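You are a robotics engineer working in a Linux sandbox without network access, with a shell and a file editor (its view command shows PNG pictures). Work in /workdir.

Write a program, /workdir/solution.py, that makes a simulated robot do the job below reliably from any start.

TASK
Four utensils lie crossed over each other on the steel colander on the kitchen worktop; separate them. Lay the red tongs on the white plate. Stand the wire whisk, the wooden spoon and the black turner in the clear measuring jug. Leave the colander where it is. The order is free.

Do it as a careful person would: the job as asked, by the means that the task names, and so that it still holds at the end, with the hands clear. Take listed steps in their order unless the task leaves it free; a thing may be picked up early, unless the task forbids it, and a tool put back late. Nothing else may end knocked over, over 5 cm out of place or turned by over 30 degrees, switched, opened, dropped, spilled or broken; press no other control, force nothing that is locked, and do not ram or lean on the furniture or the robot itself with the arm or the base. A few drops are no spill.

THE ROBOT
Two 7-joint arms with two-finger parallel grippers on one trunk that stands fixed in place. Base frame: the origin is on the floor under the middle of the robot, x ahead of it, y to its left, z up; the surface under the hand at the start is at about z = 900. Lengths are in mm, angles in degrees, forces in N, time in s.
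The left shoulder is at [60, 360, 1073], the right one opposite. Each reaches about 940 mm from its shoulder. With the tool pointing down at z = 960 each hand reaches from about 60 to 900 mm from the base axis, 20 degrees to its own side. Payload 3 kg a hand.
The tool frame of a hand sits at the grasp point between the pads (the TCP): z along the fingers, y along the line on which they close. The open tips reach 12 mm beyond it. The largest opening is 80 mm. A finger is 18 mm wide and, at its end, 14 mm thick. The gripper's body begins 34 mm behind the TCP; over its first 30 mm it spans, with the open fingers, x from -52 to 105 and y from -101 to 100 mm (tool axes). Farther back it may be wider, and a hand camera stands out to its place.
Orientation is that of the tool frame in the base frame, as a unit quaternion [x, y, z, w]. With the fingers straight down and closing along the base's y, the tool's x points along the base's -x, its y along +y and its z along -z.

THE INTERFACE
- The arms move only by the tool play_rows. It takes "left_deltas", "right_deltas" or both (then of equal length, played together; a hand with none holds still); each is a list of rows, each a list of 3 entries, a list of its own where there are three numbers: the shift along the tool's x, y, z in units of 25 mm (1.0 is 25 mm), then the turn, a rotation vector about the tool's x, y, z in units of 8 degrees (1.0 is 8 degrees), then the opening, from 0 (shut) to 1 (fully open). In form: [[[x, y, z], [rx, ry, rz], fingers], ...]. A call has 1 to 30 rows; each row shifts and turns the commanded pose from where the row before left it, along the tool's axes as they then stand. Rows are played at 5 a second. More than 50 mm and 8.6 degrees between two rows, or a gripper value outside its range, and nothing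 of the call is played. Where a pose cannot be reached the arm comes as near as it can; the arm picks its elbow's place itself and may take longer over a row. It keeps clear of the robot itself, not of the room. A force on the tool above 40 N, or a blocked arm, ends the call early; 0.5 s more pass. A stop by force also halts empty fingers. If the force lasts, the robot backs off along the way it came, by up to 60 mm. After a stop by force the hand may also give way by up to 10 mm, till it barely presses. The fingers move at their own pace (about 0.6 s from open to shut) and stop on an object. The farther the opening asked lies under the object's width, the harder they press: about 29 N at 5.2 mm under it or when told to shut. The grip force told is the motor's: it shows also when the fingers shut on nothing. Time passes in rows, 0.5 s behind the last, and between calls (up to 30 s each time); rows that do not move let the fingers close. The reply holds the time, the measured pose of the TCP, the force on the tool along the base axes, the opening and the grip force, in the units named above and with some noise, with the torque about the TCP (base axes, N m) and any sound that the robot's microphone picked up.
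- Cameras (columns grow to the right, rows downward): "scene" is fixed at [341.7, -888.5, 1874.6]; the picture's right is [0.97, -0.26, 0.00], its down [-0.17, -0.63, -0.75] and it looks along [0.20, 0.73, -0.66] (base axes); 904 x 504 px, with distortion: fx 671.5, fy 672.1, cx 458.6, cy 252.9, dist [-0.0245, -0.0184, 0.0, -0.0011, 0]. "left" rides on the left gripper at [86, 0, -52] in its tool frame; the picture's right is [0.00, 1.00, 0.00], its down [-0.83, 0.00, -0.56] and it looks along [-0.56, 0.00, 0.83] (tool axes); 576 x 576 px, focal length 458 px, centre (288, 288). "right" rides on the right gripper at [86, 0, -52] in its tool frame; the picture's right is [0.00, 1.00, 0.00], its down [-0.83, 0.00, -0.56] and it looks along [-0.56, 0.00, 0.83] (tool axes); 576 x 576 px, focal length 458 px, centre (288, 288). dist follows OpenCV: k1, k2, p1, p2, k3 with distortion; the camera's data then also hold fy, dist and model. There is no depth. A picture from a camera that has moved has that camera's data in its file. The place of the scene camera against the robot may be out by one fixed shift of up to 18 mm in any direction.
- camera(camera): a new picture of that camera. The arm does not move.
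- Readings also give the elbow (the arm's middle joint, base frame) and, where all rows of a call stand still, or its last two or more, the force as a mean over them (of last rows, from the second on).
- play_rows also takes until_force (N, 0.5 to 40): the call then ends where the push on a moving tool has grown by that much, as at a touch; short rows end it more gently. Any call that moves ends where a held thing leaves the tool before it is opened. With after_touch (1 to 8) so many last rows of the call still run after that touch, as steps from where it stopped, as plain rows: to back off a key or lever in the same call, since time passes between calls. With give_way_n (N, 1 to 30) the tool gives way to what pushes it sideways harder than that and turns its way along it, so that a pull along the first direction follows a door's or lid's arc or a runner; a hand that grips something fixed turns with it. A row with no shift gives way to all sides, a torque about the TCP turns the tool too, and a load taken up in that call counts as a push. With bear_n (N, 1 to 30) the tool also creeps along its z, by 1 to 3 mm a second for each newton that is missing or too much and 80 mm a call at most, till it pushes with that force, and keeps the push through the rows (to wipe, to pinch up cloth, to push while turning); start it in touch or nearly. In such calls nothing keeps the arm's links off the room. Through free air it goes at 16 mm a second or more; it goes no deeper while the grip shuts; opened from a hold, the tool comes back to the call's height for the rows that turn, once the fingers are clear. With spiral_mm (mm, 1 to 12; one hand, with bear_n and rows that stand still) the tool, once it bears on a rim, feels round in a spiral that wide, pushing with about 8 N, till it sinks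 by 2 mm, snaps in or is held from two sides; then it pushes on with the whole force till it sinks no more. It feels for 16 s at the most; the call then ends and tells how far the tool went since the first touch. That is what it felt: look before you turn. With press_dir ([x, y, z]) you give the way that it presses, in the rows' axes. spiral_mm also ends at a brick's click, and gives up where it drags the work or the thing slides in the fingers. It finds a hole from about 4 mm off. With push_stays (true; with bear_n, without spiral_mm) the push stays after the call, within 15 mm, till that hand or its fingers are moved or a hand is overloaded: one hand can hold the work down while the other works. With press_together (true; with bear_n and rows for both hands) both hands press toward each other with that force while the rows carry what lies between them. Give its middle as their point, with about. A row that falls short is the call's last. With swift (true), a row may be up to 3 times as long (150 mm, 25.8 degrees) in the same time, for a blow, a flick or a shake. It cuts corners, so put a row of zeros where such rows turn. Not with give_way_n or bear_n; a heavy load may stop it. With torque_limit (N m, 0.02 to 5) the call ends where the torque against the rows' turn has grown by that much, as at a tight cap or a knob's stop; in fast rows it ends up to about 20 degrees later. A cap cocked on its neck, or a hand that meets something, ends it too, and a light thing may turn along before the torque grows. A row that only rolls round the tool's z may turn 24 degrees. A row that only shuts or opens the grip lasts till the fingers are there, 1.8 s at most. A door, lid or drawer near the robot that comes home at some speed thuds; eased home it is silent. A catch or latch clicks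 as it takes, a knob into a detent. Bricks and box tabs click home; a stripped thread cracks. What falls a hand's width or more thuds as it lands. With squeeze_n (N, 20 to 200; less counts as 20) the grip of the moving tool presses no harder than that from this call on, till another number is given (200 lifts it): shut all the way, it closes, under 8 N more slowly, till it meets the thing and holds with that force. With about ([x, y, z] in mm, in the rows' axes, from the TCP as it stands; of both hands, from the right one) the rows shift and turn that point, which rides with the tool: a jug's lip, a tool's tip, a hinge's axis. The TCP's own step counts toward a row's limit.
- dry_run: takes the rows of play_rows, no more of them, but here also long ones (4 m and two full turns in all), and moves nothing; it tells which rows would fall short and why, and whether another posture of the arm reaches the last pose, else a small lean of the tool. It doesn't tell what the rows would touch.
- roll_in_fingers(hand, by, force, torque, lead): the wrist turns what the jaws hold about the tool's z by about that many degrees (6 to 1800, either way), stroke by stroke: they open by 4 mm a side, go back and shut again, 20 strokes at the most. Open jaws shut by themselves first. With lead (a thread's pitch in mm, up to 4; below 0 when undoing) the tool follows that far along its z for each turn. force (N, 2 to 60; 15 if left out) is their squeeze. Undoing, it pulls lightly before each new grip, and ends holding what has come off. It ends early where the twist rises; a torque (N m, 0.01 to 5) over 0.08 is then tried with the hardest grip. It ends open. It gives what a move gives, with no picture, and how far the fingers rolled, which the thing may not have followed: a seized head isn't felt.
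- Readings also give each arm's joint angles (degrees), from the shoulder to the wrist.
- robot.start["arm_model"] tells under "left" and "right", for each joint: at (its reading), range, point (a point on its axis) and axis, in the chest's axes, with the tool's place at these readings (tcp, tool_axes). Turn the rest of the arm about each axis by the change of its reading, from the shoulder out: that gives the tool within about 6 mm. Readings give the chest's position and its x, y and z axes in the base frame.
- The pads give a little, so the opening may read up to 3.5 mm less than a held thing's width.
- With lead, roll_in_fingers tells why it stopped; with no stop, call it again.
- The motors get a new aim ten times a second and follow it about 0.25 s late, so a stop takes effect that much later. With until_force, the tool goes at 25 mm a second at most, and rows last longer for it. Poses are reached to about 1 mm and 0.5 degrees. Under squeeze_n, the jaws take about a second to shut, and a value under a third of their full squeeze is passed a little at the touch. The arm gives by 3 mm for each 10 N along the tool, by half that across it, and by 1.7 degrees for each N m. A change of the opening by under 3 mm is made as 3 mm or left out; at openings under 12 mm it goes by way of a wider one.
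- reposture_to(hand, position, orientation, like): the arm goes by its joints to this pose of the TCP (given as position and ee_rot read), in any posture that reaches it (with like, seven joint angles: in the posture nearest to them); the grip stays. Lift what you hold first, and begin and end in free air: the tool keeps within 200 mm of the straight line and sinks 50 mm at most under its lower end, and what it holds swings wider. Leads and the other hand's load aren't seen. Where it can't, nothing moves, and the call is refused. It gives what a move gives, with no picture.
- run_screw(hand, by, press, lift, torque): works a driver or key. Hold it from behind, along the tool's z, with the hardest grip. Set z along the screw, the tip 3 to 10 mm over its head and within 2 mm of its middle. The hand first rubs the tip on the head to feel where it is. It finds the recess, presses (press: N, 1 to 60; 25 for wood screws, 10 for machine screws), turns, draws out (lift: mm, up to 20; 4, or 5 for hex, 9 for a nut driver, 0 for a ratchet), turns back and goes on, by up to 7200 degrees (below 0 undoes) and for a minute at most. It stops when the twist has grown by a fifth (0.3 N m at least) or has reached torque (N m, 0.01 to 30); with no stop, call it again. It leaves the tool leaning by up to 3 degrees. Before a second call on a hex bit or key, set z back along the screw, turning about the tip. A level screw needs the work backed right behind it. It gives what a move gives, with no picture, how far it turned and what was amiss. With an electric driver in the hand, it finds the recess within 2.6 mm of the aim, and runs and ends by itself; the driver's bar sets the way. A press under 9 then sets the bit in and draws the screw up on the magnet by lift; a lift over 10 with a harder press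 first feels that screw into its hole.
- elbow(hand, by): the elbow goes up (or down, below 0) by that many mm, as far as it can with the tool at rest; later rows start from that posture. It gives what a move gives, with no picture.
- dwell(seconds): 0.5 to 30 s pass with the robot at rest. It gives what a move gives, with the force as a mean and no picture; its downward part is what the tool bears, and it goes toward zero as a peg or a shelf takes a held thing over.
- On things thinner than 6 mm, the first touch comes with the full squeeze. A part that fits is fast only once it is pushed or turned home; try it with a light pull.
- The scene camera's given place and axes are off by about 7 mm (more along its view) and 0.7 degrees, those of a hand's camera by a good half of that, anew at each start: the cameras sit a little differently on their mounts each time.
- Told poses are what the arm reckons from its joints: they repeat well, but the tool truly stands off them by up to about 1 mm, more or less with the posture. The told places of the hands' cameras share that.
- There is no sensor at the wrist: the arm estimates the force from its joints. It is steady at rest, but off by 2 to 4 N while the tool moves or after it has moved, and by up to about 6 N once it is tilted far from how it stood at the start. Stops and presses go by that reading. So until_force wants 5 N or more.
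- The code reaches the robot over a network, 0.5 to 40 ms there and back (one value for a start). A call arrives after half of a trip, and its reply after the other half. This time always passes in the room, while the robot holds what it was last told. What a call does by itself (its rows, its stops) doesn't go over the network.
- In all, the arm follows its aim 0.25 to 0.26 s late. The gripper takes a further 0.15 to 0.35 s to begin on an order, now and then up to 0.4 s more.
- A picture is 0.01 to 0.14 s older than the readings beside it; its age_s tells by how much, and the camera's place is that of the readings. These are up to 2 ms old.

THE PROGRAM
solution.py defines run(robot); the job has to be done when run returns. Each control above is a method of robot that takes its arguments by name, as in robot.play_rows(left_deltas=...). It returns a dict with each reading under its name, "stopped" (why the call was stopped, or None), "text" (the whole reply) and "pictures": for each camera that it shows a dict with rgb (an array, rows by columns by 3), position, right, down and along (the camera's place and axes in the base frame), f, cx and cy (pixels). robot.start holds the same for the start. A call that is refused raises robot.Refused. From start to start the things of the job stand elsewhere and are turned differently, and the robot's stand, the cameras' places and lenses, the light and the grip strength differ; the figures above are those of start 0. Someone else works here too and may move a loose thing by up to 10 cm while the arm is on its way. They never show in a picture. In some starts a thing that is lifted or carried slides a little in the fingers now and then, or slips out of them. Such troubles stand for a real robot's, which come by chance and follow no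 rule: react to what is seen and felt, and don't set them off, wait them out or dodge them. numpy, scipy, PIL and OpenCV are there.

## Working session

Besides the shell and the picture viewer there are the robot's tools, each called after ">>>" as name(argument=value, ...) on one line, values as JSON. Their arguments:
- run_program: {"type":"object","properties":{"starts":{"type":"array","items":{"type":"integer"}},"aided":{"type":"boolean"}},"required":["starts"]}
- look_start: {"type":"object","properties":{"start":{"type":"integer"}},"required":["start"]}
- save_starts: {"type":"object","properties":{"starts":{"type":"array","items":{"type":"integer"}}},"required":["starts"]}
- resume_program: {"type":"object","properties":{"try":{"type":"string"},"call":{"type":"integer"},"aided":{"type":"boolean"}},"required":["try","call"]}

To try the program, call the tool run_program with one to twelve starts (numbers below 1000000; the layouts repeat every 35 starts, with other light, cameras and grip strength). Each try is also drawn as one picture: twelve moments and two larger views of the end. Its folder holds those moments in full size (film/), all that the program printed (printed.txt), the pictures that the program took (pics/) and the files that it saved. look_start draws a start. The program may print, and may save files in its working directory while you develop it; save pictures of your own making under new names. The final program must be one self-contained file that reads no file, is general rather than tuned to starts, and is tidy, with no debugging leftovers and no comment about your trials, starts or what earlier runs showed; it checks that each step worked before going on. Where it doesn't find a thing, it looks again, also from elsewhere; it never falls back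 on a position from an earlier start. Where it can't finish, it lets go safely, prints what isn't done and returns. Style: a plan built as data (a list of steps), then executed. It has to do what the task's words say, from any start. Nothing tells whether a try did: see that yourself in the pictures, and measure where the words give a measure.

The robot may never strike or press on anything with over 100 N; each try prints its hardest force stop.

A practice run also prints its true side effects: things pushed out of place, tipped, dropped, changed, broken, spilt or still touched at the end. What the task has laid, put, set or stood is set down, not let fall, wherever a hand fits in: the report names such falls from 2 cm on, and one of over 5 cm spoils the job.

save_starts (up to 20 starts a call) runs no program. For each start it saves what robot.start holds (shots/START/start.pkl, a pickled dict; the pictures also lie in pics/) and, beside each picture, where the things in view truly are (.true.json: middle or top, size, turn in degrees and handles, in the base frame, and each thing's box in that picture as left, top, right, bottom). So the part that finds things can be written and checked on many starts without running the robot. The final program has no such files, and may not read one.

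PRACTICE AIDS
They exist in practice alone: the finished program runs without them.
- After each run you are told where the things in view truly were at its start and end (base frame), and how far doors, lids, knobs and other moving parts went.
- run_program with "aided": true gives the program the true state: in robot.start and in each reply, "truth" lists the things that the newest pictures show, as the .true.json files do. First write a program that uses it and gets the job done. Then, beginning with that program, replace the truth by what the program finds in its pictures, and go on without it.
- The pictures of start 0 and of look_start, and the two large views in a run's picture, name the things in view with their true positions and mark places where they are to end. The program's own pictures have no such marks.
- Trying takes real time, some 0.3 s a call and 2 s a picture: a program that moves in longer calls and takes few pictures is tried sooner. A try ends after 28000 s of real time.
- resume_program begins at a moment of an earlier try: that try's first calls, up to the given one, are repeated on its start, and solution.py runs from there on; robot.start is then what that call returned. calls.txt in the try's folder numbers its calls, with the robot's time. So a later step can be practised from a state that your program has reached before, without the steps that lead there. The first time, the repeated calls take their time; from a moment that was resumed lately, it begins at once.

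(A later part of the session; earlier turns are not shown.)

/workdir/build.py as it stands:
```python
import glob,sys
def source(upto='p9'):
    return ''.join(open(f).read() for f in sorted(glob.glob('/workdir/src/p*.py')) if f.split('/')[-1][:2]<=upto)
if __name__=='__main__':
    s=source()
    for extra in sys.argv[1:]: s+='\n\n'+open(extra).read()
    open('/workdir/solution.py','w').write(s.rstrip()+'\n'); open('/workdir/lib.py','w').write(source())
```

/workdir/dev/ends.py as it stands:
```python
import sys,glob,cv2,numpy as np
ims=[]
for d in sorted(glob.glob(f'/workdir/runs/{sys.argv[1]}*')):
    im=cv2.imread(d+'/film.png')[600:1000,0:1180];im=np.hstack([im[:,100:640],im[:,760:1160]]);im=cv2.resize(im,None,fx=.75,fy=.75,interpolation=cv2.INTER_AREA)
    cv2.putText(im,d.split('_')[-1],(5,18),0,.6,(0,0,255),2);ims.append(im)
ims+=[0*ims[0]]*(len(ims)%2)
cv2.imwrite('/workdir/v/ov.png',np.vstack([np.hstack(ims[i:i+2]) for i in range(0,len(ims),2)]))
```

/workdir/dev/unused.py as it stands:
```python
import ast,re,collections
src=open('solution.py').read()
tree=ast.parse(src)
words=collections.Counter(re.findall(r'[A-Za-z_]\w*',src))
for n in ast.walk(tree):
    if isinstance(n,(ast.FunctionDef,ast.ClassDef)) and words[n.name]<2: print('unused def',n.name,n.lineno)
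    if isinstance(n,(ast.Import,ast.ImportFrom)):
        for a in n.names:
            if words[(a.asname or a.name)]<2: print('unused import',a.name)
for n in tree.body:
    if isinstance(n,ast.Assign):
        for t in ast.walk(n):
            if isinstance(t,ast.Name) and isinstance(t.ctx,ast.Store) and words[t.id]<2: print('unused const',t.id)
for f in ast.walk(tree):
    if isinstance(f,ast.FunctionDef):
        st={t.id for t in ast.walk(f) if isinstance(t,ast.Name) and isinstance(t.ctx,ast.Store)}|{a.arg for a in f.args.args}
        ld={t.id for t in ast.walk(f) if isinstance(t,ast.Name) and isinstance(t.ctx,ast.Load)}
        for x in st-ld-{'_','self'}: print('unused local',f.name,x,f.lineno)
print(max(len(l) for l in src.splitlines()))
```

>>> resume_program(try="036_start2132", call=97, aided=false)

```text
start 2132: the program ran to its end; ended at 626 s after 120 calls; force stops 0; side effects: none; picture: runs/040_start2132/film.png
truly, at the start (base frame, mm): tongs middle [735.0, -35.0, 1048.0], turned -90.0 degrees; dinner plate middle [680.0, 195.0, 912.0], turned -90.0 degrees; whisk middle [849.0, -37.0, 1044.0], turned -79.0 degrees; measuring jug middle [688.0, -231.0, 972.0], turned 177.0 degrees; wooden spoon middle [760.0, -90.0, 1032.0], turned 0.0 degrees; turner middle [761.0, -1.0, 1032.0], turned 0.0 degrees; colander middle [760.0, -40.0, 962.0], turned 0.0 degrees; microwave timer dial middle [794.0, -139.0, 1500.0], turned to 0.0 degrees (shut 0.0, open 300.0); microwave door middle [822.0, 86.0, 1542.0], turned to 0.0 degrees (shut 0.0, open 100.0)
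truly, at the end (base frame, mm): tongs middle [683.0, 179.0, 939.0], turned -131.0 degrees; dinner plate middle [680.0, 195.0, 912.0], turned -90.0 degrees; whisk middle [705.0, -267.0, 1028.0], turned -95.0 degrees; measuring jug middle [688.0, -231.0, 972.0], turned 177.0 degrees; wooden spoon middle [760.0, -90.0, 1032.0], turned 0.0 degrees; turner middle [761.0, -5.0, 1032.0], turned -2.0 degrees; colander middle [760.0, -40.0, 962.0], turned 0.0 degrees; microwave timer dial middle [794.0, -139.0, 1500.0], turned to 0.0 degrees (shut 0.0, open 300.0); microwave door middle [822.0, 86.0, 1542.0], turned to 0.0 degrees (shut 0.0, open 100.0); top kitchen drawer middle [745.0, 35.0, 774.0], slid to 0.0 (shut 0.0, open 410.0)
truly, parts that move: microwave timer dial turns from 0 (shut) to 300 (open) degrees: 0 at the start, 0 to 0 on the way, 0 at the end; microwave door turns from 0 (shut) to 100 (open) degrees: 0 at the start, 0 to 0 on the way, 0 at the end; top kitchen drawer slides from 0 (shut) to 410 (open) mm: 0 at the start, 0 to 0 on the way, 0 at the end; front left hob knob turns from 0 (shut) to 240 (open) degrees: 0 at the start, 0 to 0 on the way, 0 at the end; back left hob knob turns from 0 (shut) to 240 (open) degrees: 0 at the start, 0 to 0 on the way, 0 at the end; oven function knob turns from 0 (shut) to 120 (open) degrees: 0 at the start, 0 to 0 on the way, 0 at the end; oven temperature knob turns from 0 (shut) to 250 (open) degrees: 0 at the start, 0 to 0 on the way, 0 at the end; back right hob knob turns from 0 (shut) to 240 (open) degrees: 0 at the start, 0 to 0 on the way, 0 at the end
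['back_off', 'find_vessels', 'survey']
glimpse whisk False 262
glimpse whisk False 363
glimpse whisk False 474
glimpse whisk False 597
glimpse whisk [[ 616. -532.  921.]] 727
 closer [[ 616. -531.  922.]]
['choose_route', 'approach', 'grip', 'lift', 'put', 'inspect']
right 190.0 jug
['spoon', 'turner']
```

```bash
cd /workdir && python3 build.py && cat runs/040_start2132/printed.txt && python3 dev/unused.py; awk 'length>120' solution.py
```

```text
['back_off', 'find_vessels', 'survey']
glimpse whisk False 262
glimpse whisk False 363
glimpse whisk False 474
glimpse whisk False 597
glimpse whisk [[ 616. -532.  921.]] 727
 closer [[ 616. -531.  922.]]
['choose_route', 'approach', 'grip', 'lift', 'put', 'inspect']
right 190.0 jug
['spoon', 'turner']
120
```

```bash
cd /workdir && python3 build.py && cp -r src /tmp/src_v15 && cp solution.py /tmp/solution_v15.py && tail -15 solution.py && grep -c -i "shim\|truth" solution.py
```

```text
            job.in_doubt = True
            return


def run(robot):
    job = Job(robot)
    for _ in range(ROUNDS):
        plan = build_plan(job)
        if not plan:
            break
        execute(job, plan)
    for step in ENDING:
        execute(job, [step])
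    left = [f"{name} to the {GOALS[name]}" for name in job.left_to_do()]
    print("Not done: " + ", ".join(left) if left else "All four utensils are in place.")
0
```

>>> run_program(starts=[2997,3007,2978,2985,2998,2992,2994,2989], aided=false)

```text
start 2997: the program ran to its end; ended at 674 s after 347 calls; force stops 0; side effects: none; picture: runs/041_start2997/film.png
truly, at the start (base frame, mm): tongs middle [891.0, 16.0, 1048.0], turned 180.0 degrees; dinner plate middle [630.0, 145.0, 912.0], turned -90.0 degrees; whisk middle [888.0, -98.0, 1044.0], turned -169.0 degrees; measuring jug middle [595.0, -150.0, 972.0], turned -122.0 degrees; wooden spoon middle [837.0, -9.0, 1032.0], turned -90.0 degrees; turner middle [926.0, -10.0, 1032.0], turned -91.0 degrees; colander middle [886.0, -9.0, 962.0], turned -90.0 degrees; microwave timer dial middle [744.0, -189.0, 1500.0], turned to 0.0 degrees (shut 0.0, open 300.0); microwave door middle [772.0, 36.0, 1542.0], turned to 0.0 degrees (shut 0.0, open 100.0)
truly, at the end (base frame, mm): tongs middle [648.0, 147.0, 939.0], turned -50.0 degrees; dinner plate middle [630.0, 145.0, 912.0], turned -90.0 degrees; whisk middle [583.0, -170.0, 1032.0], turned -146.0 degrees; measuring jug middle [595.0, -149.0, 972.0], turned -123.0 degrees; wooden spoon middle [614.0, -94.0, 1030.0], turned 53.0 degrees; turner middle [634.0, -85.0, 1032.0], turned 60.0 degrees; colander middle [885.0, -10.0, 962.0], turned -89.0 degrees; microwave timer dial middle [744.0, -189.0, 1500.0], turned to 0.0 degrees (shut 0.0, open 300.0); microwave door middle [772.0, 36.0, 1542.0], turned to 0.0 degrees (shut 0.0, open 100.0); front left hob knob middle [473.0, -385.0, 815.0], turned to 0.0 degrees (shut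 0.0, open 240.0)
truly, parts that move: microwave timer dial turns from 0 (shut) to 300 (open) degrees: 0 at the start, 0 to 0 on the way, 0 at the end; microwave door turns from 0 (shut) to 100 (open) degrees: 0 at the start, 0 to 0 on the way, 0 at the end; front left hob knob turns from 0 (shut) to 240 (open) degrees: 0 at the start, 0 to 0 on the way, 0 at the end; top kitchen drawer slides from 0 (shut) to 410 (open) mm: 0 at the start, 0 to 0 on the way, 0 at the end; middle kitchen drawer slides from 0 (shut) to 410 (open) mm: 0 at the start, 0 to 0 on the way, 0 at the end; oven function knob turns from 0 (shut) to 120 (open) degrees: 0 at the start, 0 to 0 on the way, 0 at the end; back left hob knob turns from 0 (shut) to 240 (open) degrees: 0 at the start, 0 to 0 on the way, 0 at the end; oven temperature knob turns from 0 (shut) to 250 (open) degrees: 0 at the start, 0 to 0 on the way, 0 at the end
Planning anew: in the jug, the whisk would bar the way to the turner.
Planning anew: the whisk was laid down for a new grasp.
Planning anew: in the jug, the spoon would bar the way to the turner.
Planning anew: it is hard to reach the turner.
Planning anew: the spoon was laid down for a new grasp.
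Trouble in inspect: the whisk is no longer where it was.
All four utensils are in place.

start 3007: the program ran to its end; ended at 575 s after 238 calls; force stops 0; side effects: none; picture: runs/041_start3007/film.png
truly, at the start (base frame, mm): tongs middle [735.0, -35.0, 1048.0], turned -90.0 degrees; dinner plate middle [680.0, 195.0, 912.0], turned -90.0 degrees; whisk middle [849.0, -37.0, 1044.0], turned -79.0 degrees; measuring jug middle [688.0, -231.0, 972.0], turned 177.0 degrees; wooden spoon middle [760.0, -89.0, 1032.0], turned 0.0 degrees; turner middle [761.0, 0.0, 1032.0], turned 0.0 degrees; colander middle [760.0, -40.0, 962.0], turned 0.0 degrees; microwave timer dial middle [794.0, -138.0, 1500.0], turned to 0.0 degrees (shut 0.0, open 300.0); microwave door middle [822.0, 86.0, 1542.0], turned to 0.0 degrees (shut 0.0, open 100.0)
truly, at the end (base frame, mm): tongs middle [695.0, 207.0, 939.0], turned -20.0 degrees; dinner plate middle [680.0, 195.0, 912.0], turned -90.0 degrees; whisk middle [729.0, -257.0, 1031.0], turned -37.0 degrees; measuring jug middle [692.0, -240.0, 972.0], turned -179.0 degrees; wooden spoon middle [671.0, -224.0, 1030.0], turned 148.0 degrees; turner middle [653.0, -234.0, 1045.0], turned 148.0 degrees; colander middle [760.0, -40.0, 962.0], turned 0.0 degrees; hood light switch middle [825.0, -330.0, 1395.0], turned to 7.0 degrees (shut -7.0, open 7.0); hood fan slider middle [825.0, -580.0, 1390.0], slid to 0.0 (shut 0.0, open 60.0); back left hob knob middle [523.0, -390.0, 815.0], turned to 0.0 degrees (shut 0.0, open 240.0); oven function knob middle [522.0, -458.0, 818.0], turned to 0.0 degrees (shut 0.0, open 120.0); front left hob knob middle [523.0, -335.0, 815.0], turned to 0.0 degrees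 (shut 0.0, open 240.0); oven temperature knob middle [522.0, -588.0, 818.0], turned to 0.0 degrees (shut 0.0, open 250.0); microwave timer dial middle [794.0, -138.0, 1500.0], turned to 0.0 degrees (shut 0.0, open 300.0)
truly, parts that move: microwave timer dial turns from 0 (shut) to 300 (open) degrees: 0 at the start, 0 to 0 on the way, 0 at the end; microwave door turns from 0 (shut) to 100 (open) degrees: 0 at the start, 0 to 0 on the way, 0 at the end; front left hob knob turns from 0 (shut) to 240 (open) degrees: 0 at the start, 0 to 0 on the way, 0 at the end; back left hob knob turns from 0 (shut) to 240 (open) degrees: 0 at the start, 0 to 0 on the way, 0 at the end; oven function knob turns from 0 (shut) to 120 (open) degrees: 0 at the start, 0 to 0 on the way, 0 at the end; top kitchen drawer slides from 0 (shut) to 410 (open) mm: 0 at the start, 0 to 0 on the way, 0 at the end; middle kitchen drawer slides from 0 (shut) to 410 (open) mm: 0 at the start, 0 to 0 on the way, 0 at the end; oven temperature knob turns from 0 (shut) to 250 (open) degrees: 0 at the start, 0 to 0 on the way, 0 at the end
Trouble in put: the whisk slipped out of the fingers.
All four utensils are in place.

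start 2978: the program ran to its end; ended at 490 s after 252 calls; force stops 0; side effects: none; picture: runs/041_start2978/film.png
truly, at the start (base frame, mm): tongs middle [839.0, -112.0, 1048.0], turned -99.0 degrees; dinner plate middle [663.0, 173.0, 912.0], turned -170.0 degrees; whisk middle [951.0, -131.0, 1044.0], turned -87.0 degrees; measuring jug middle [624.0, -265.0, 972.0], turned -90.0 degrees; wooden spoon middle [856.0, -169.0, 1032.0], turned -9.0 degrees; turner middle [870.0, -81.0, 1032.0], turned -9.0 degrees; colander middle [863.0, -120.0, 962.0], turned -9.0 degrees
truly, at the end (base frame, mm): tongs middle [659.0, 155.0, 939.0], turned -160.0 degrees; dinner plate middle [663.0, 173.0, 912.0], turned -170.0 degrees; whisk middle [633.0, -274.0, 1034.0], turned -47.0 degrees; measuring jug middle [624.0, -265.0, 972.0], turned -90.0 degrees; wooden spoon middle [665.0, -259.0, 1033.0], turned -42.0 degrees; turner middle [584.0, -216.0, 1045.0], turned 113.0 degrees; colander middle [863.0, -120.0, 962.0], turned -9.0 degrees; back left hob knob middle [523.0, -440.0, 815.0], turned to 0.0 degrees (shut 0.0, open 240.0); front left hob knob middle [523.0, -385.0, 815.0], turned to 0.0 degrees (shut 0.0, open 240.0); oven function knob middle [522.0, -508.0, 818.0], turned to 0.0 degrees (shut 0.0, open 120.0); oven temperature knob middle [522.0, -638.0, 818.0], turned to 0.0 degrees (shut 0.0, open 250.0)
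truly, parts that move: front left hob knob turns from 0 (shut) to 240 (open) degrees: 0 at the start, 0 to 0 on the way, 0 at the end; back left hob knob turns from 0 (shut) to 240 (open) degrees: 0 at the start, 0 to 0 on the way, 0 at the end; oven function knob turns from 0 (shut) to 120 (open) degrees: 0 at the start, 0 to 0 on the way, 0 at the end; top kitchen drawer slides from 0 (shut) to 410 (open) mm: 0 at the start, 0 to 0 on the way, 0 at the end; fridge door turns from 0 (shut) to 82 (open) degrees: 0 at the start, 0 to 0 on the way, 0 at the end; middle kitchen drawer slides from 0 (shut) to 410 (open) mm: 0 at the start, 0 to 0 on the way, 0 at the end; microwave door turns from 0 (shut) to 100 (open) degrees: 0 at the start, 0 to 0 on the way, 0 at the end; microwave turntable turns from 0 (shut) to 90 (open) degrees: 0 at the start, 0 to 0 on the way, 0 at the end
All four utensils are in place.

start 2985: the program ran to its end; ended at 514 s after 264 calls; force stops 0; side effects: none; picture: runs/041_start2985/film.png
truly, at the start (base frame, mm): tongs middle [785.0, -85.0, 1048.0], turned -90.0 degrees; dinner plate middle [735.0, 173.0, 912.0], turned 97.0 degrees; whisk middle [899.0, -87.0, 1044.0], turned -79.0 degrees; measuring jug middle [674.0, -265.0, 972.0], turned -90.0 degrees; wooden spoon middle [810.0, -139.0, 1032.0], turned 0.0 degrees; turner middle [811.0, -50.0, 1032.0], turned 0.0 degrees; colander middle [810.0, -90.0, 962.0], turned 0.0 degrees; microwave timer dial middle [844.0, -188.0, 1500.0], turned to 0.0 degrees (shut 0.0, open 300.0)
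truly, at the end (base frame, mm): tongs middle [733.0, 155.0, 939.0], turned -150.0 degrees; dinner plate middle [735.0, 173.0, 912.0], turned 97.0 degrees; whisk middle [677.0, -278.0, 1029.0], turned -63.0 degrees; measuring jug middle [676.0, -263.0, 972.0], turned -87.0 degrees; wooden spoon middle [656.0, -290.0, 1034.0], turned -81.0 degrees; turner middle [712.0, -293.0, 1041.0], turned -70.0 degrees; colander middle [810.0, -90.0, 962.0], turned 0.0 degrees; hood light switch middle [875.0, -380.0, 1395.0], turned to 7.0 degrees (shut -7.0, open 7.0); microwave timer dial middle [844.0, -188.0, 1500.0], turned to 0.0 degrees (shut 0.0, open 300.0); front left hob knob middle [573.0, -385.0, 815.0], turned to 0.0 degrees (shut 0.0, open 240.0); back left hob knob middle [573.0, -440.0, 815.0], turned to 0.0 degrees (shut 0.0, open 240.0); oven function knob middle [572.0, -508.0, 818.0], turned to 0.0 degrees (shut 0.0, open 120.0)
truly, parts that move: microwave timer dial turns from 0 (shut) to 300 (open) degrees: 0 at the start, 0 to 0 on the way, 0 at the end; front left hob knob turns from 0 (shut) to 240 (open) degrees: 0 at the start, 0 to 0 on the way, 0 at the end; back left hob knob turns from 0 (shut) to 240 (open) degrees: 0 at the start, 0 to 0 on the way, 0 at the end; oven function knob turns from 0 (shut) to 120 (open) degrees: 0 at the start, 0 to 0 on the way, 0 at the end; microwave door turns from 0 (shut) to 100 (open) degrees: 0 at the start, 0 to 0 on the way, 0 at the end; top kitchen drawer slides from 0 (shut) to 410 (open) mm: 0 at the start, 0 to 0 on the way, 0 at the end; fridge door turns from 0 (shut) to 82 (open) degrees: 0 at the start, 0 to 0 on the way, 0 at the end; middle kitchen drawer slides from 0 (shut) to 410 (open) mm: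 0 at the start, 0 to 0 on the way, 0 at the end
All four utensils are in place.

start 2998: the program ran to its end; ended at 567 s after 282 calls; force stops 0; side effects: none; picture: runs/041_start2998/film.png
truly, at the start (base frame, mm): tongs middle [735.0, -35.0, 1048.0], turned -90.0 degrees; dinner plate middle [668.0, 220.0, 912.0], turned -9.0 degrees; whisk middle [849.0, -37.0, 1044.0], turned -79.0 degrees; measuring jug middle [624.0, -215.0, 972.0], turned -90.0 degrees; wooden spoon middle [760.0, -89.0, 1032.0], turned 0.0 degrees; turner middle [761.0, 0.0, 1032.0], turned 0.0 degrees; colander middle [760.0, -40.0, 962.0], turned 0.0 degrees; microwave timer dial middle [794.0, -138.0, 1500.0], turned to 0.0 degrees (shut 0.0, open 300.0); microwave door middle [822.0, 86.0, 1542.0], turned to 0.0 degrees (shut 0.0, open 100.0)
truly, at the end (base frame, mm): tongs middle [684.0, 223.0, 939.0], turned -40.0 degrees; dinner plate middle [668.0, 220.0, 912.0], turned -9.0 degrees; whisk middle [625.0, -231.0, 1030.0], turned -99.0 degrees; measuring jug middle [626.0, -214.0, 972.0], turned -93.0 degrees; wooden spoon middle [629.0, -155.0, 1026.0], turned 84.0 degrees; turner middle [614.0, -145.0, 1042.0], turned 82.0 degrees; colander middle [760.0, -40.0, 962.0], turned 0.0 degrees; microwave timer dial middle [794.0, -138.0, 1500.0], turned to 0.0 degrees (shut 0.0, open 300.0); microwave door middle [822.0, 86.0, 1542.0], turned to 0.0 degrees (shut 0.0, open 100.0)
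truly, parts that move: microwave timer dial turns from 0 (shut) to 300 (open) degrees: 0 at the start, 0 to 0 on the way, 0 at the end; microwave door turns from 0 (shut) to 100 (open) degrees: 0 at the start, 0 to 0 on the way, 0 at the end; front left hob knob turns from 0 (shut) to 240 (open) degrees: 0 at the start, 0 to 0 on the way, 0 at the end; back left hob knob turns from 0 (shut) to 240 (open) degrees: 0 at the start, 0 to 0 on the way, 0 at the end; oven function knob turns from 0 (shut) to 120 (open) degrees: 0 at the start, 0 to 0 on the way, 0 at the end; top kitchen drawer slides from 0 (shut) to 410 (open) mm: 0 at the start, 0 to 0 on the way, 0 at the end; middle kitchen drawer slides from 0 (shut) to 410 (open) mm: 0 at the start, 0 to 0 on the way, 0 at the end; oven temperature knob turns from 0 (shut) to 250 (open) degrees: 0 at the start, 0 to 0 on the way, 0 at the end
All four utensils are in place.

start 2992: the program ran to its end; ended at 864 s after 419 calls; force stops 0; side effects: none; picture: runs/041_start2992/film.png
truly, at the start (base frame, mm): tongs middle [735.0, -85.0, 1048.0], turned -90.0 degrees; dinner plate middle [686.0, 171.0, 912.0], turned -90.0 degrees; whisk middle [849.0, -87.0, 1044.0], turned -79.0 degrees; measuring jug middle [624.0, -265.0, 972.0], turned -90.0 degrees; wooden spoon middle [760.0, -139.0, 1032.0], turned 0.0 degrees; turner middle [761.0, -50.0, 1032.0], turned 0.0 degrees; colander middle [760.0, -90.0, 962.0], turned 0.0 degrees; microwave timer dial middle [794.0, -188.0, 1500.0], turned to 0.0 degrees (shut 0.0, open 300.0); microwave door middle [822.0, 36.0, 1542.0], turned to 0.0 degrees (shut 0.0, open 100.0)
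truly, at the end (base frame, mm): tongs middle [682.0, 152.0, 939.0], turned -150.0 degrees; dinner plate middle [686.0, 171.0, 912.0], turned -90.0 degrees; whisk middle [619.0, -273.0, 1030.0], turned -83.0 degrees; measuring jug middle [621.0, -259.0, 972.0], turned -79.0 degrees; wooden spoon middle [579.0, -273.0, 1039.0], turned -102.0 degrees; turner middle [620.0, -186.0, 1036.0], turned 74.0 degrees; colander middle [760.0, -90.0, 962.0], turned 0.0 degrees; microwave timer dial middle [794.0, -188.0, 1500.0], turned to 0.0 degrees (shut 0.0, open 300.0); microwave door middle [822.0, 36.0, 1542.0], turned to 0.0 degrees (shut 0.0, open 100.0); front left hob knob middle [523.0, -385.0, 815.0], turned to 0.0 degrees (shut 0.0, open 240.0)
truly, parts that move: microwave timer dial turns from 0 (shut) to 300 (open) degrees: 0 at the start, 0 to 0 on the way, 0 at the end; microwave door turns from 0 (shut) to 100 (open) degrees: 0 at the start, 0 to 0 on the way, 0 at the end; front left hob knob turns from 0 (shut) to 240 (open) degrees: 0 at the start, 0 to 0 on the way, 0 at the end; back left hob knob turns from 0 (shut) to 240 (open) degrees: 0 at the start, 0 to 0 on the way, 0 at the end; oven function knob turns from 0 (shut) to 120 (open) degrees: 0 at the start, 0 to 0 on the way, 0 at the end; top kitchen drawer slides from 0 (shut) to 410 (open) mm: 0 at the start, 0 to 0 on the way, 0 at the end; microwave turntable turns from 0 (shut) to 90 (open) degrees: 0 at the start, 0 to 0 on the way, 0 at the end; hood light switch turns from -7 (shut) to 7 (open) degrees: 7 at the start, 7 to 7 on the way, 7 at the end
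Planning anew: the spoon was laid down for a new grasp.
Planning anew: the spoon does not lie as it seemed to.
Trouble in lift: the spoon slipped out of the fingers.
Trouble in grip: the right arm was stopped: stopped in row 3 (right hand): the force on the tool changed by as much as was asked; the commanded pose now lies on the row's line, as far along as the tool got.
Trouble in lift: the spoon slipped out of the fingers.
All four utensils are in place.

start 2994: the program ran to its end; ended at 410 s after 209 calls; force stops 0; side effects: none; picture: runs/041_start2994/film.png
truly, at the start (base frame, mm): tongs middle [785.0, -135.0, 1048.0], turned -90.0 degrees; dinner plate middle [930.0, 124.0, 912.0], turned -179.0 degrees; whisk middle [899.0, -137.0, 1044.0], turned -79.0 degrees; measuring jug middle [674.0, -315.0, 972.0], turned -90.0 degrees; wooden spoon middle [810.0, -189.0, 1032.0], turned 0.0 degrees; turner middle [811.0, -100.0, 1032.0], turned 0.0 degrees; colander middle [810.0, -140.0, 962.0], turned 0.0 degrees; microwave timer dial middle [844.0, -238.0, 1500.0], turned to 0.0 degrees (shut 0.0, open 300.0); fridge door middle [563.0, 585.0, 1317.0], turned to 0.0 degrees (shut 0.0, open 82.0)
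truly, at the end (base frame, mm): tongs middle [938.0, 141.0, 939.0], turned 13.0 degrees; dinner plate middle [930.0, 124.0, 912.0], turned -179.0 degrees; whisk middle [678.0, -329.0, 1032.0], turned -48.0 degrees; measuring jug middle [674.0, -315.0, 972.0], turned -90.0 degrees; wooden spoon middle [713.0, -313.0, 1032.0], turned -42.0 degrees; turner middle [628.0, -270.0, 1046.0], turned 118.0 degrees; colander middle [810.0, -140.0, 962.0], turned 0.0 degrees; microwave door middle [872.0, -14.0, 1542.0], turned to 0.0 degrees (shut 0.0, open 100.0); front left hob knob middle [573.0, -435.0, 815.0], turned to 0.0 degrees (shut 0.0, open 240.0); back left hob knob middle [573.0, -490.0, 815.0], turned to 0.0 degrees (shut 0.0, open 240.0); oven function knob middle [572.0, -558.0, 818.0], turned to 0.0 degrees (shut 0.0, open 120.0); microwave timer dial middle [844.0, -238.0, 1500.0], turned to 0.0 degrees (shut 0.0, open 300.0)
truly, parts that move: microwave timer dial turns from 0 (shut) to 300 (open) degrees: 0 at the start, 0 to 0 on the way, 0 at the end; fridge door turns from 0 (shut) to 82 (open) degrees: 0 at the start, 0 to 0 on the way, 0 at the end; front left hob knob turns from 0 (shut) to 240 (open) degrees: 0 at the start, 0 to 0 on the way, 0 at the end; back left hob knob turns from 0 (shut) to 240 (open) degrees: 0 at the start, 0 to 0 on the way, 0 at the end; oven function knob turns from 0 (shut) to 120 (open) degrees: 0 at the start, 0 to 0 on the way, 0 at the end; microwave door turns from 0 (shut) to 100 (open) degrees: 0 at the start, 0 to 0 on the way, 0 at the end; top kitchen drawer slides from 0 (shut) to 410 (open) mm: 0 at the start, 0 to 0 on the way, 0 at the end; middle kitchen drawer slides from 0 (shut) to 410 (open) mm: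 0 at the start, 0 to 0 on the way, 0 at the end
All four utensils are in place.

start 2989: the program ran to its end; ended at 530 s after 249 calls; force stops 0; side effects: none; picture: runs/041_start2989/film.png
truly, at the start (base frame, mm): tongs middle [685.0, -85.0, 1048.0], turned -90.0 degrees; dinner plate middle [630.0, 145.0, 912.0], turned -90.0 degrees; whisk middle [799.0, -87.0, 1044.0], turned -79.0 degrees; measuring jug middle [569.0, -271.0, 972.0], turned -168.0 degrees; wooden spoon middle [710.0, -140.0, 1032.0], turned 0.0 degrees; turner middle [711.0, -51.0, 1032.0], turned 0.0 degrees; colander middle [710.0, -90.0, 962.0], turned 0.0 degrees
truly, at the end (base frame, mm): tongs middle [644.0, 153.0, 939.0], turned -20.0 degrees; dinner plate middle [630.0, 145.0, 912.0], turned -90.0 degrees; whisk middle [606.0, -283.0, 1031.0], turned -21.0 degrees; measuring jug middle [569.0, -271.0, 972.0], turned -168.0 degrees; wooden spoon middle [634.0, -252.0, 1032.0], turned -15.0 degrees; turner middle [532.0, -244.0, 1041.0], turned 136.0 degrees; colander middle [710.0, -90.0, 962.0], turned 0.0 degrees; hood light switch middle [775.0, -380.0, 1395.0], turned to 7.0 degrees (shut -7.0, open 7.0); back left hob knob middle [473.0, -440.0, 815.0], turned to 0.0 degrees (shut 0.0, open 240.0); front left hob knob middle [473.0, -385.0, 815.0], turned to 0.0 degrees (shut 0.0, open 240.0); oven function knob middle [472.0, -508.0, 818.0], turned to 0.0 degrees (shut 0.0, open 120.0); hood fan slider middle [775.0, -630.0, 1390.0], slid to 0.0 (shut 0.0, open 60.0); oven temperature knob middle [472.0, -638.0, 818.0], turned to 0.0 degrees (shut 0.0, open 250.0); microwave door middle [772.0, 36.0, 1542.0], turned to 0.0 degrees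 (shut 0.0, open 100.0)
truly, parts that move: front left hob knob turns from 0 (shut) to 240 (open) degrees: 0 at the start, 0 to 0 on the way, 0 at the end; back left hob knob turns from 0 (shut) to 240 (open) degrees: 0 at the start, 0 to 0 on the way, 0 at the end; top kitchen drawer slides from 0 (shut) to 410 (open) mm: 0 at the start, 0 to 0 on the way, 0 at the end; oven function knob turns from 0 (shut) to 120 (open) degrees: 0 at the start, 0 to 0 on the way, 0 at the end; middle kitchen drawer slides from 0 (shut) to 410 (open) mm: 0 at the start, 0 to 0 on the way, 0 at the end; microwave timer dial turns from 0 (shut) to 300 (open) degrees: 0 at the start, 0 to 0 on the way, 0 at the end; microwave door turns from 0 (shut) to 100 (open) degrees: 0 at the start, 0 to 0 on the way, 0 at the end; hood fan slider slides from 0 (shut) to 60 (open) mm: 0 at the start, 0 to 0 on the way, 0 at the end
All four utensils are in place.
```

```bash
cd /workdir && python3 dev/ends.py 041
```

```text
(no output)
```

View /workdir/v/ov.png

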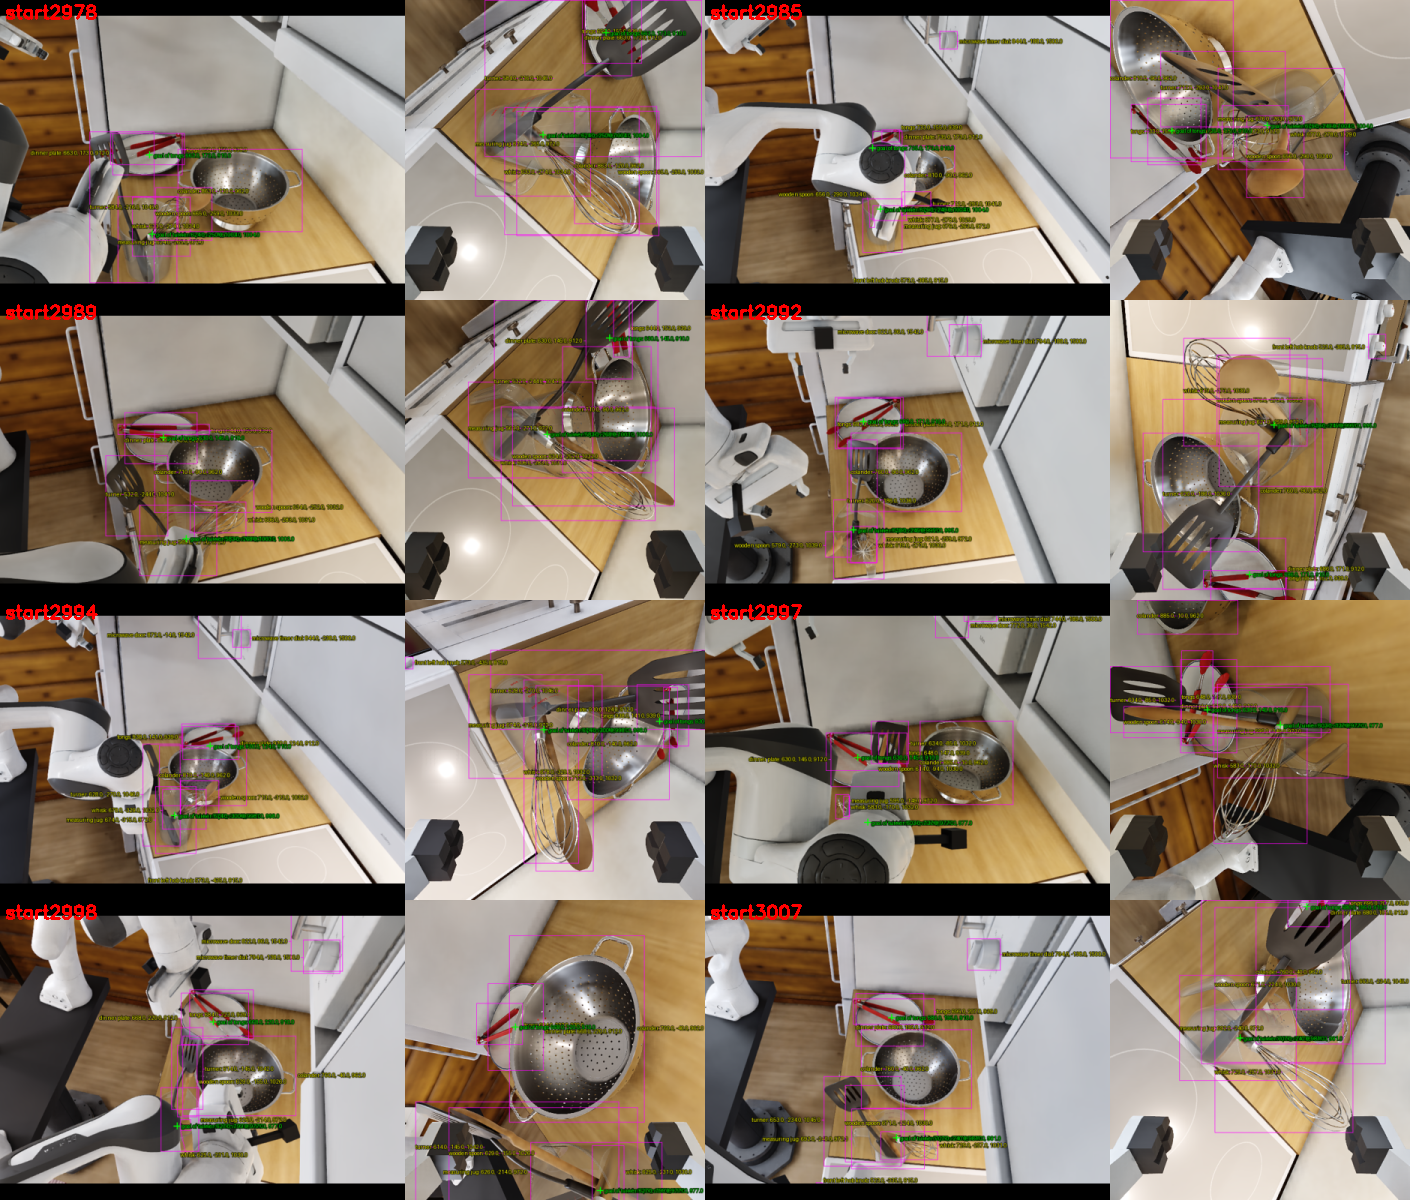

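```bash
cd /workdir; cmp solution.py /tmp/solution_v15.py && echo same; wc -l solution.py; python3 -m py_compile solution.py && echo ok; grep -n "open(\|truth\|pickle\|imwrite\|\.save(" solution.py | head
```

```text
same
2290 solution.py
ok
```

>>> run_program(starts=[2975,2980], aided=false)

```text
start 2975: the program ran to its end; ended at 455 s after 246 calls; force stops 0; side effects: none; picture: runs/042_start2975/film.png
truly, at the start (base frame, mm): tongs middle [831.0, -48.0, 1048.0], turned 81.0 degrees; dinner plate middle [580.0, 245.0, 912.0], turned -90.0 degrees; whisk middle [706.0, -33.0, 1048.0], turned 100.0 degrees; measuring jug middle [524.0, -165.0, 972.0], turned -90.0 degrees; wooden spoon middle [815.0, 9.0, 1032.0], turned 170.0 degrees; turner middle [800.0, -78.0, 1032.0], turned 170.0 degrees; colander middle [807.0, -39.0, 962.0], turned 170.0 degrees; microwave door middle [722.0, 136.0, 1542.0], turned to 0.0 degrees (shut 0.0, open 100.0); microwave timer dial middle [694.0, -89.0, 1500.0], turned to 0.0 degrees (shut 0.0, open 300.0)
truly, at the end (base frame, mm): tongs middle [562.0, 240.0, 939.0], turned 150.0 degrees; dinner plate middle [580.0, 245.0, 912.0], turned -90.0 degrees; whisk middle [533.0, -184.0, 1028.0], turned -72.0 degrees; measuring jug middle [524.0, -165.0, 972.0], turned -90.0 degrees; wooden spoon middle [528.0, -100.0, 1027.0], turned 108.0 degrees; turner middle [496.0, -196.0, 1049.0], turned -89.0 degrees; colander middle [807.0, -39.0, 962.0], turned 170.0 degrees; microwave timer dial middle [694.0, -89.0, 1500.0], turned to 0.0 degrees (shut 0.0, open 300.0)
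truly, parts that move: microwave door turns from 0 (shut) to 100 (open) degrees: 0 at the start, 0 to 0 on the way, 0 at the end; microwave timer dial turns from 0 (shut) to 300 (open) degrees: 0 at the start, 0 to 0 on the way, 0 at the end; front left hob knob turns from 0 (shut) to 240 (open) degrees: 0 at the start, 0 to 0 on the way, 0 at the end; back left hob knob turns from 0 (shut) to 240 (open) degrees: 0 at the start, 0 to 0 on the way, 0 at the end; oven function knob turns from 0 (shut) to 120 (open) degrees: 0 at the start, 0 to 0 on the way, 0 at the end; top kitchen drawer slides from 0 (shut) to 410 (open) mm: 0 at the start, 0 to 0 on the way, 0 at the end; fridge door turns from 0 (shut) to 82 (open) degrees: 0 at the start, 0 to 0 on the way, 0 at the end; middle kitchen drawer slides from 0 (shut) to 410 (open) mm: 0 at the start, 0 to 0 on the way, 0 at the end
All four utensils are in place.

start 2980: the program ran to its end; ended at 479 s after 242 calls; force stops 0; side effects: none; picture: runs/042_start2980/film.png
truly, at the start (base frame, mm): tongs middle [834.0, -135.0, 1048.0], turned -175.0 degrees; dinner plate middle [758.0, 169.0, 912.0], turned -151.0 degrees; whisk middle [843.0, -249.0, 1044.0], turned -164.0 degrees; measuring jug middle [607.0, -259.0, 972.0], turned 167.0 degrees; wooden spoon middle [783.0, -166.0, 1032.0], turned -85.0 degrees; turner middle [871.0, -158.0, 1032.0], turned -85.0 degrees; colander middle [832.0, -161.0, 962.0], turned -85.0 degrees; microwave timer dial middle [794.0, -188.0, 1500.0], turned to 0.0 degrees (shut 0.0, open 300.0); microwave door middle [822.0, 36.0, 1542.0], turned to 0.0 degrees (shut 0.0, open 100.0)
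truly, at the end (base frame, mm): tongs middle [743.0, 142.0, 938.0], turned -150.0 degrees; dinner plate middle [758.0, 169.0, 912.0], turned -151.0 degrees; whisk middle [614.0, -292.0, 1030.0], turned -73.0 degrees; measuring jug middle [607.0, -259.0, 972.0], turned 167.0 degrees; wooden spoon middle [676.0, -271.0, 1035.0], turned -45.0 degrees; turner middle [597.0, -218.0, 1051.0], turned 87.0 degrees; colander middle [832.0, -161.0, 962.0], turned -85.0 degrees; microwave timer dial middle [794.0, -188.0, 1500.0], turned to 0.0 degrees (shut 0.0, open 300.0); hood light switch middle [825.0, -380.0, 1395.0], turned to 7.0 degrees (shut -7.0, open 7.0); microwave door middle [822.0, 36.0, 1542.0], turned to 0.0 degrees (shut 0.0, open 100.0); top kitchen drawer middle [745.0, -15.0, 774.0], slid to 0.0 (shut 0.0, open 410.0)
truly, parts that move: microwave timer dial turns from 0 (shut) to 300 (open) degrees: 0 at the start, 0 to 0 on the way, 0 at the end; microwave door turns from 0 (shut) to 100 (open) degrees: 0 at the start, 0 to 0 on the way, 0 at the end; front left hob knob turns from 0 (shut) to 240 (open) degrees: 0 at the start, 0 to 0 on the way, 0 at the end; back left hob knob turns from 0 (shut) to 240 (open) degrees: 0 at the start, 0 to 0 on the way, 0 at the end; oven function knob turns from 0 (shut) to 120 (open) degrees: 0 at the start, 0 to 0 on the way, 0 at the end; top kitchen drawer slides from 0 (shut) to 410 (open) mm: 0 at the start, 0 to 0 on the way, 0 at the end; fridge door turns from 0 (shut) to 82 (open) degrees: 0 at the start, 0 to 0 on the way, 0 at the end; middle kitchen drawer slides from 0 (shut) to 410 (open) mm: 0 at the start, 0 to 0 on the way, 0 at the end
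All four utensils are in place.
```

View /workdir/runs/042_start2975/film.png

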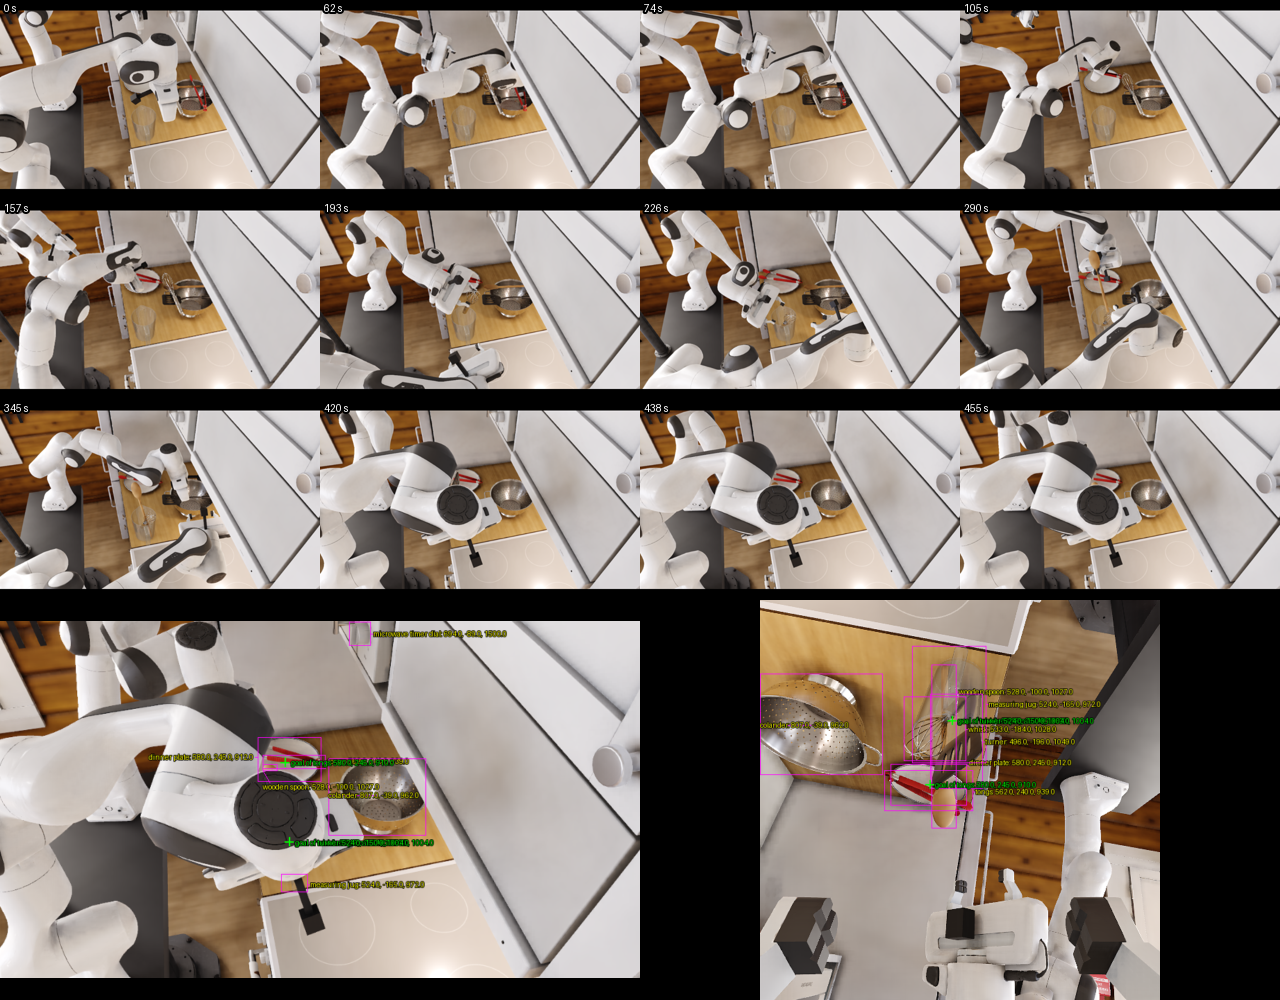

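View /workdir/runs/042_start2980/film.png

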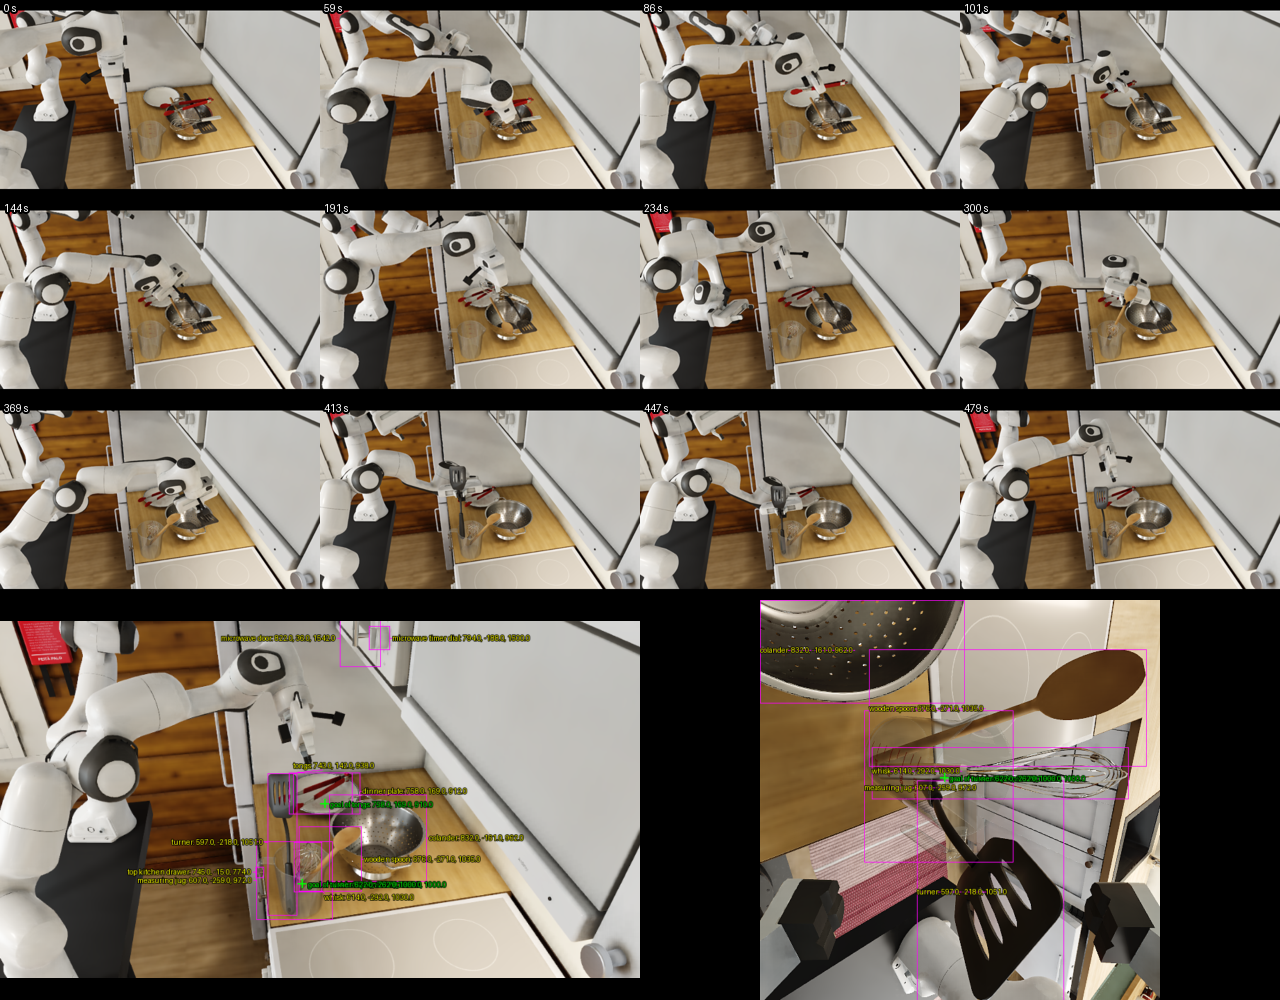

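```bash
cd /workdir; for d in runs/042_*; do echo == $d; cat $d/printed.txt; done; cmp solution.py /tmp/solution_v15.py && echo same
```

```text
== runs/042_start2975
All four utensils are in place.
== runs/042_start2980
All four utensils are in place.
same
```

```bash
cd /workdir; python3 dev/ends.py 042; ls runs/042_start2975/pics | grep png | tail -6; tail -8 runs/042_start2975/calls.txt | cut -c1-160; for d in runs/042_*; do echo $d; grep -ci "stop\|slip\|left the" $d/calls.txt; done
```

```text
262_left.png
263_right.png
264_scene.png
268_left.png
269_right.png
270_scene.png
239 445.7 s camera
240 445.7 s camera
241 452.6 s reposture_to
242 453.7 s reposture_to
243 455.0 s reposture_to
244 455.0 s camera
245 455.1 s camera
246 455.1 s camera
runs/042_start2975
0
runs/042_start2980
0
```

View /workdir/v/ov.png

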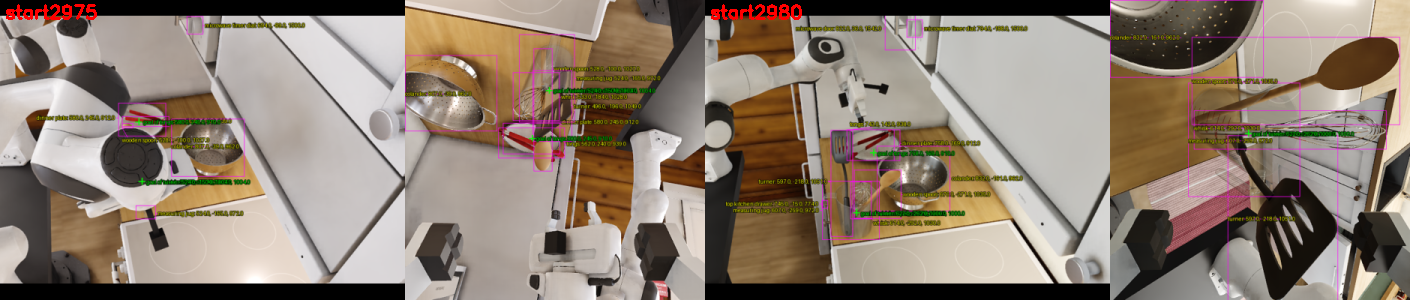

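```bash
cd /workdir; python3 -c "
from PIL import Image
d='runs/042_start2975/pics/'
ims=[Image.open(d+n).convert('RGB') for n in ['268_left.png','269_right.png']]
o=Image.new('RGB',(1152,576))
for i,m in enumerate(ims): o.paste(m,(576*i,0))
o.save('v/end2975.png')"
```

```text
(no output)
```

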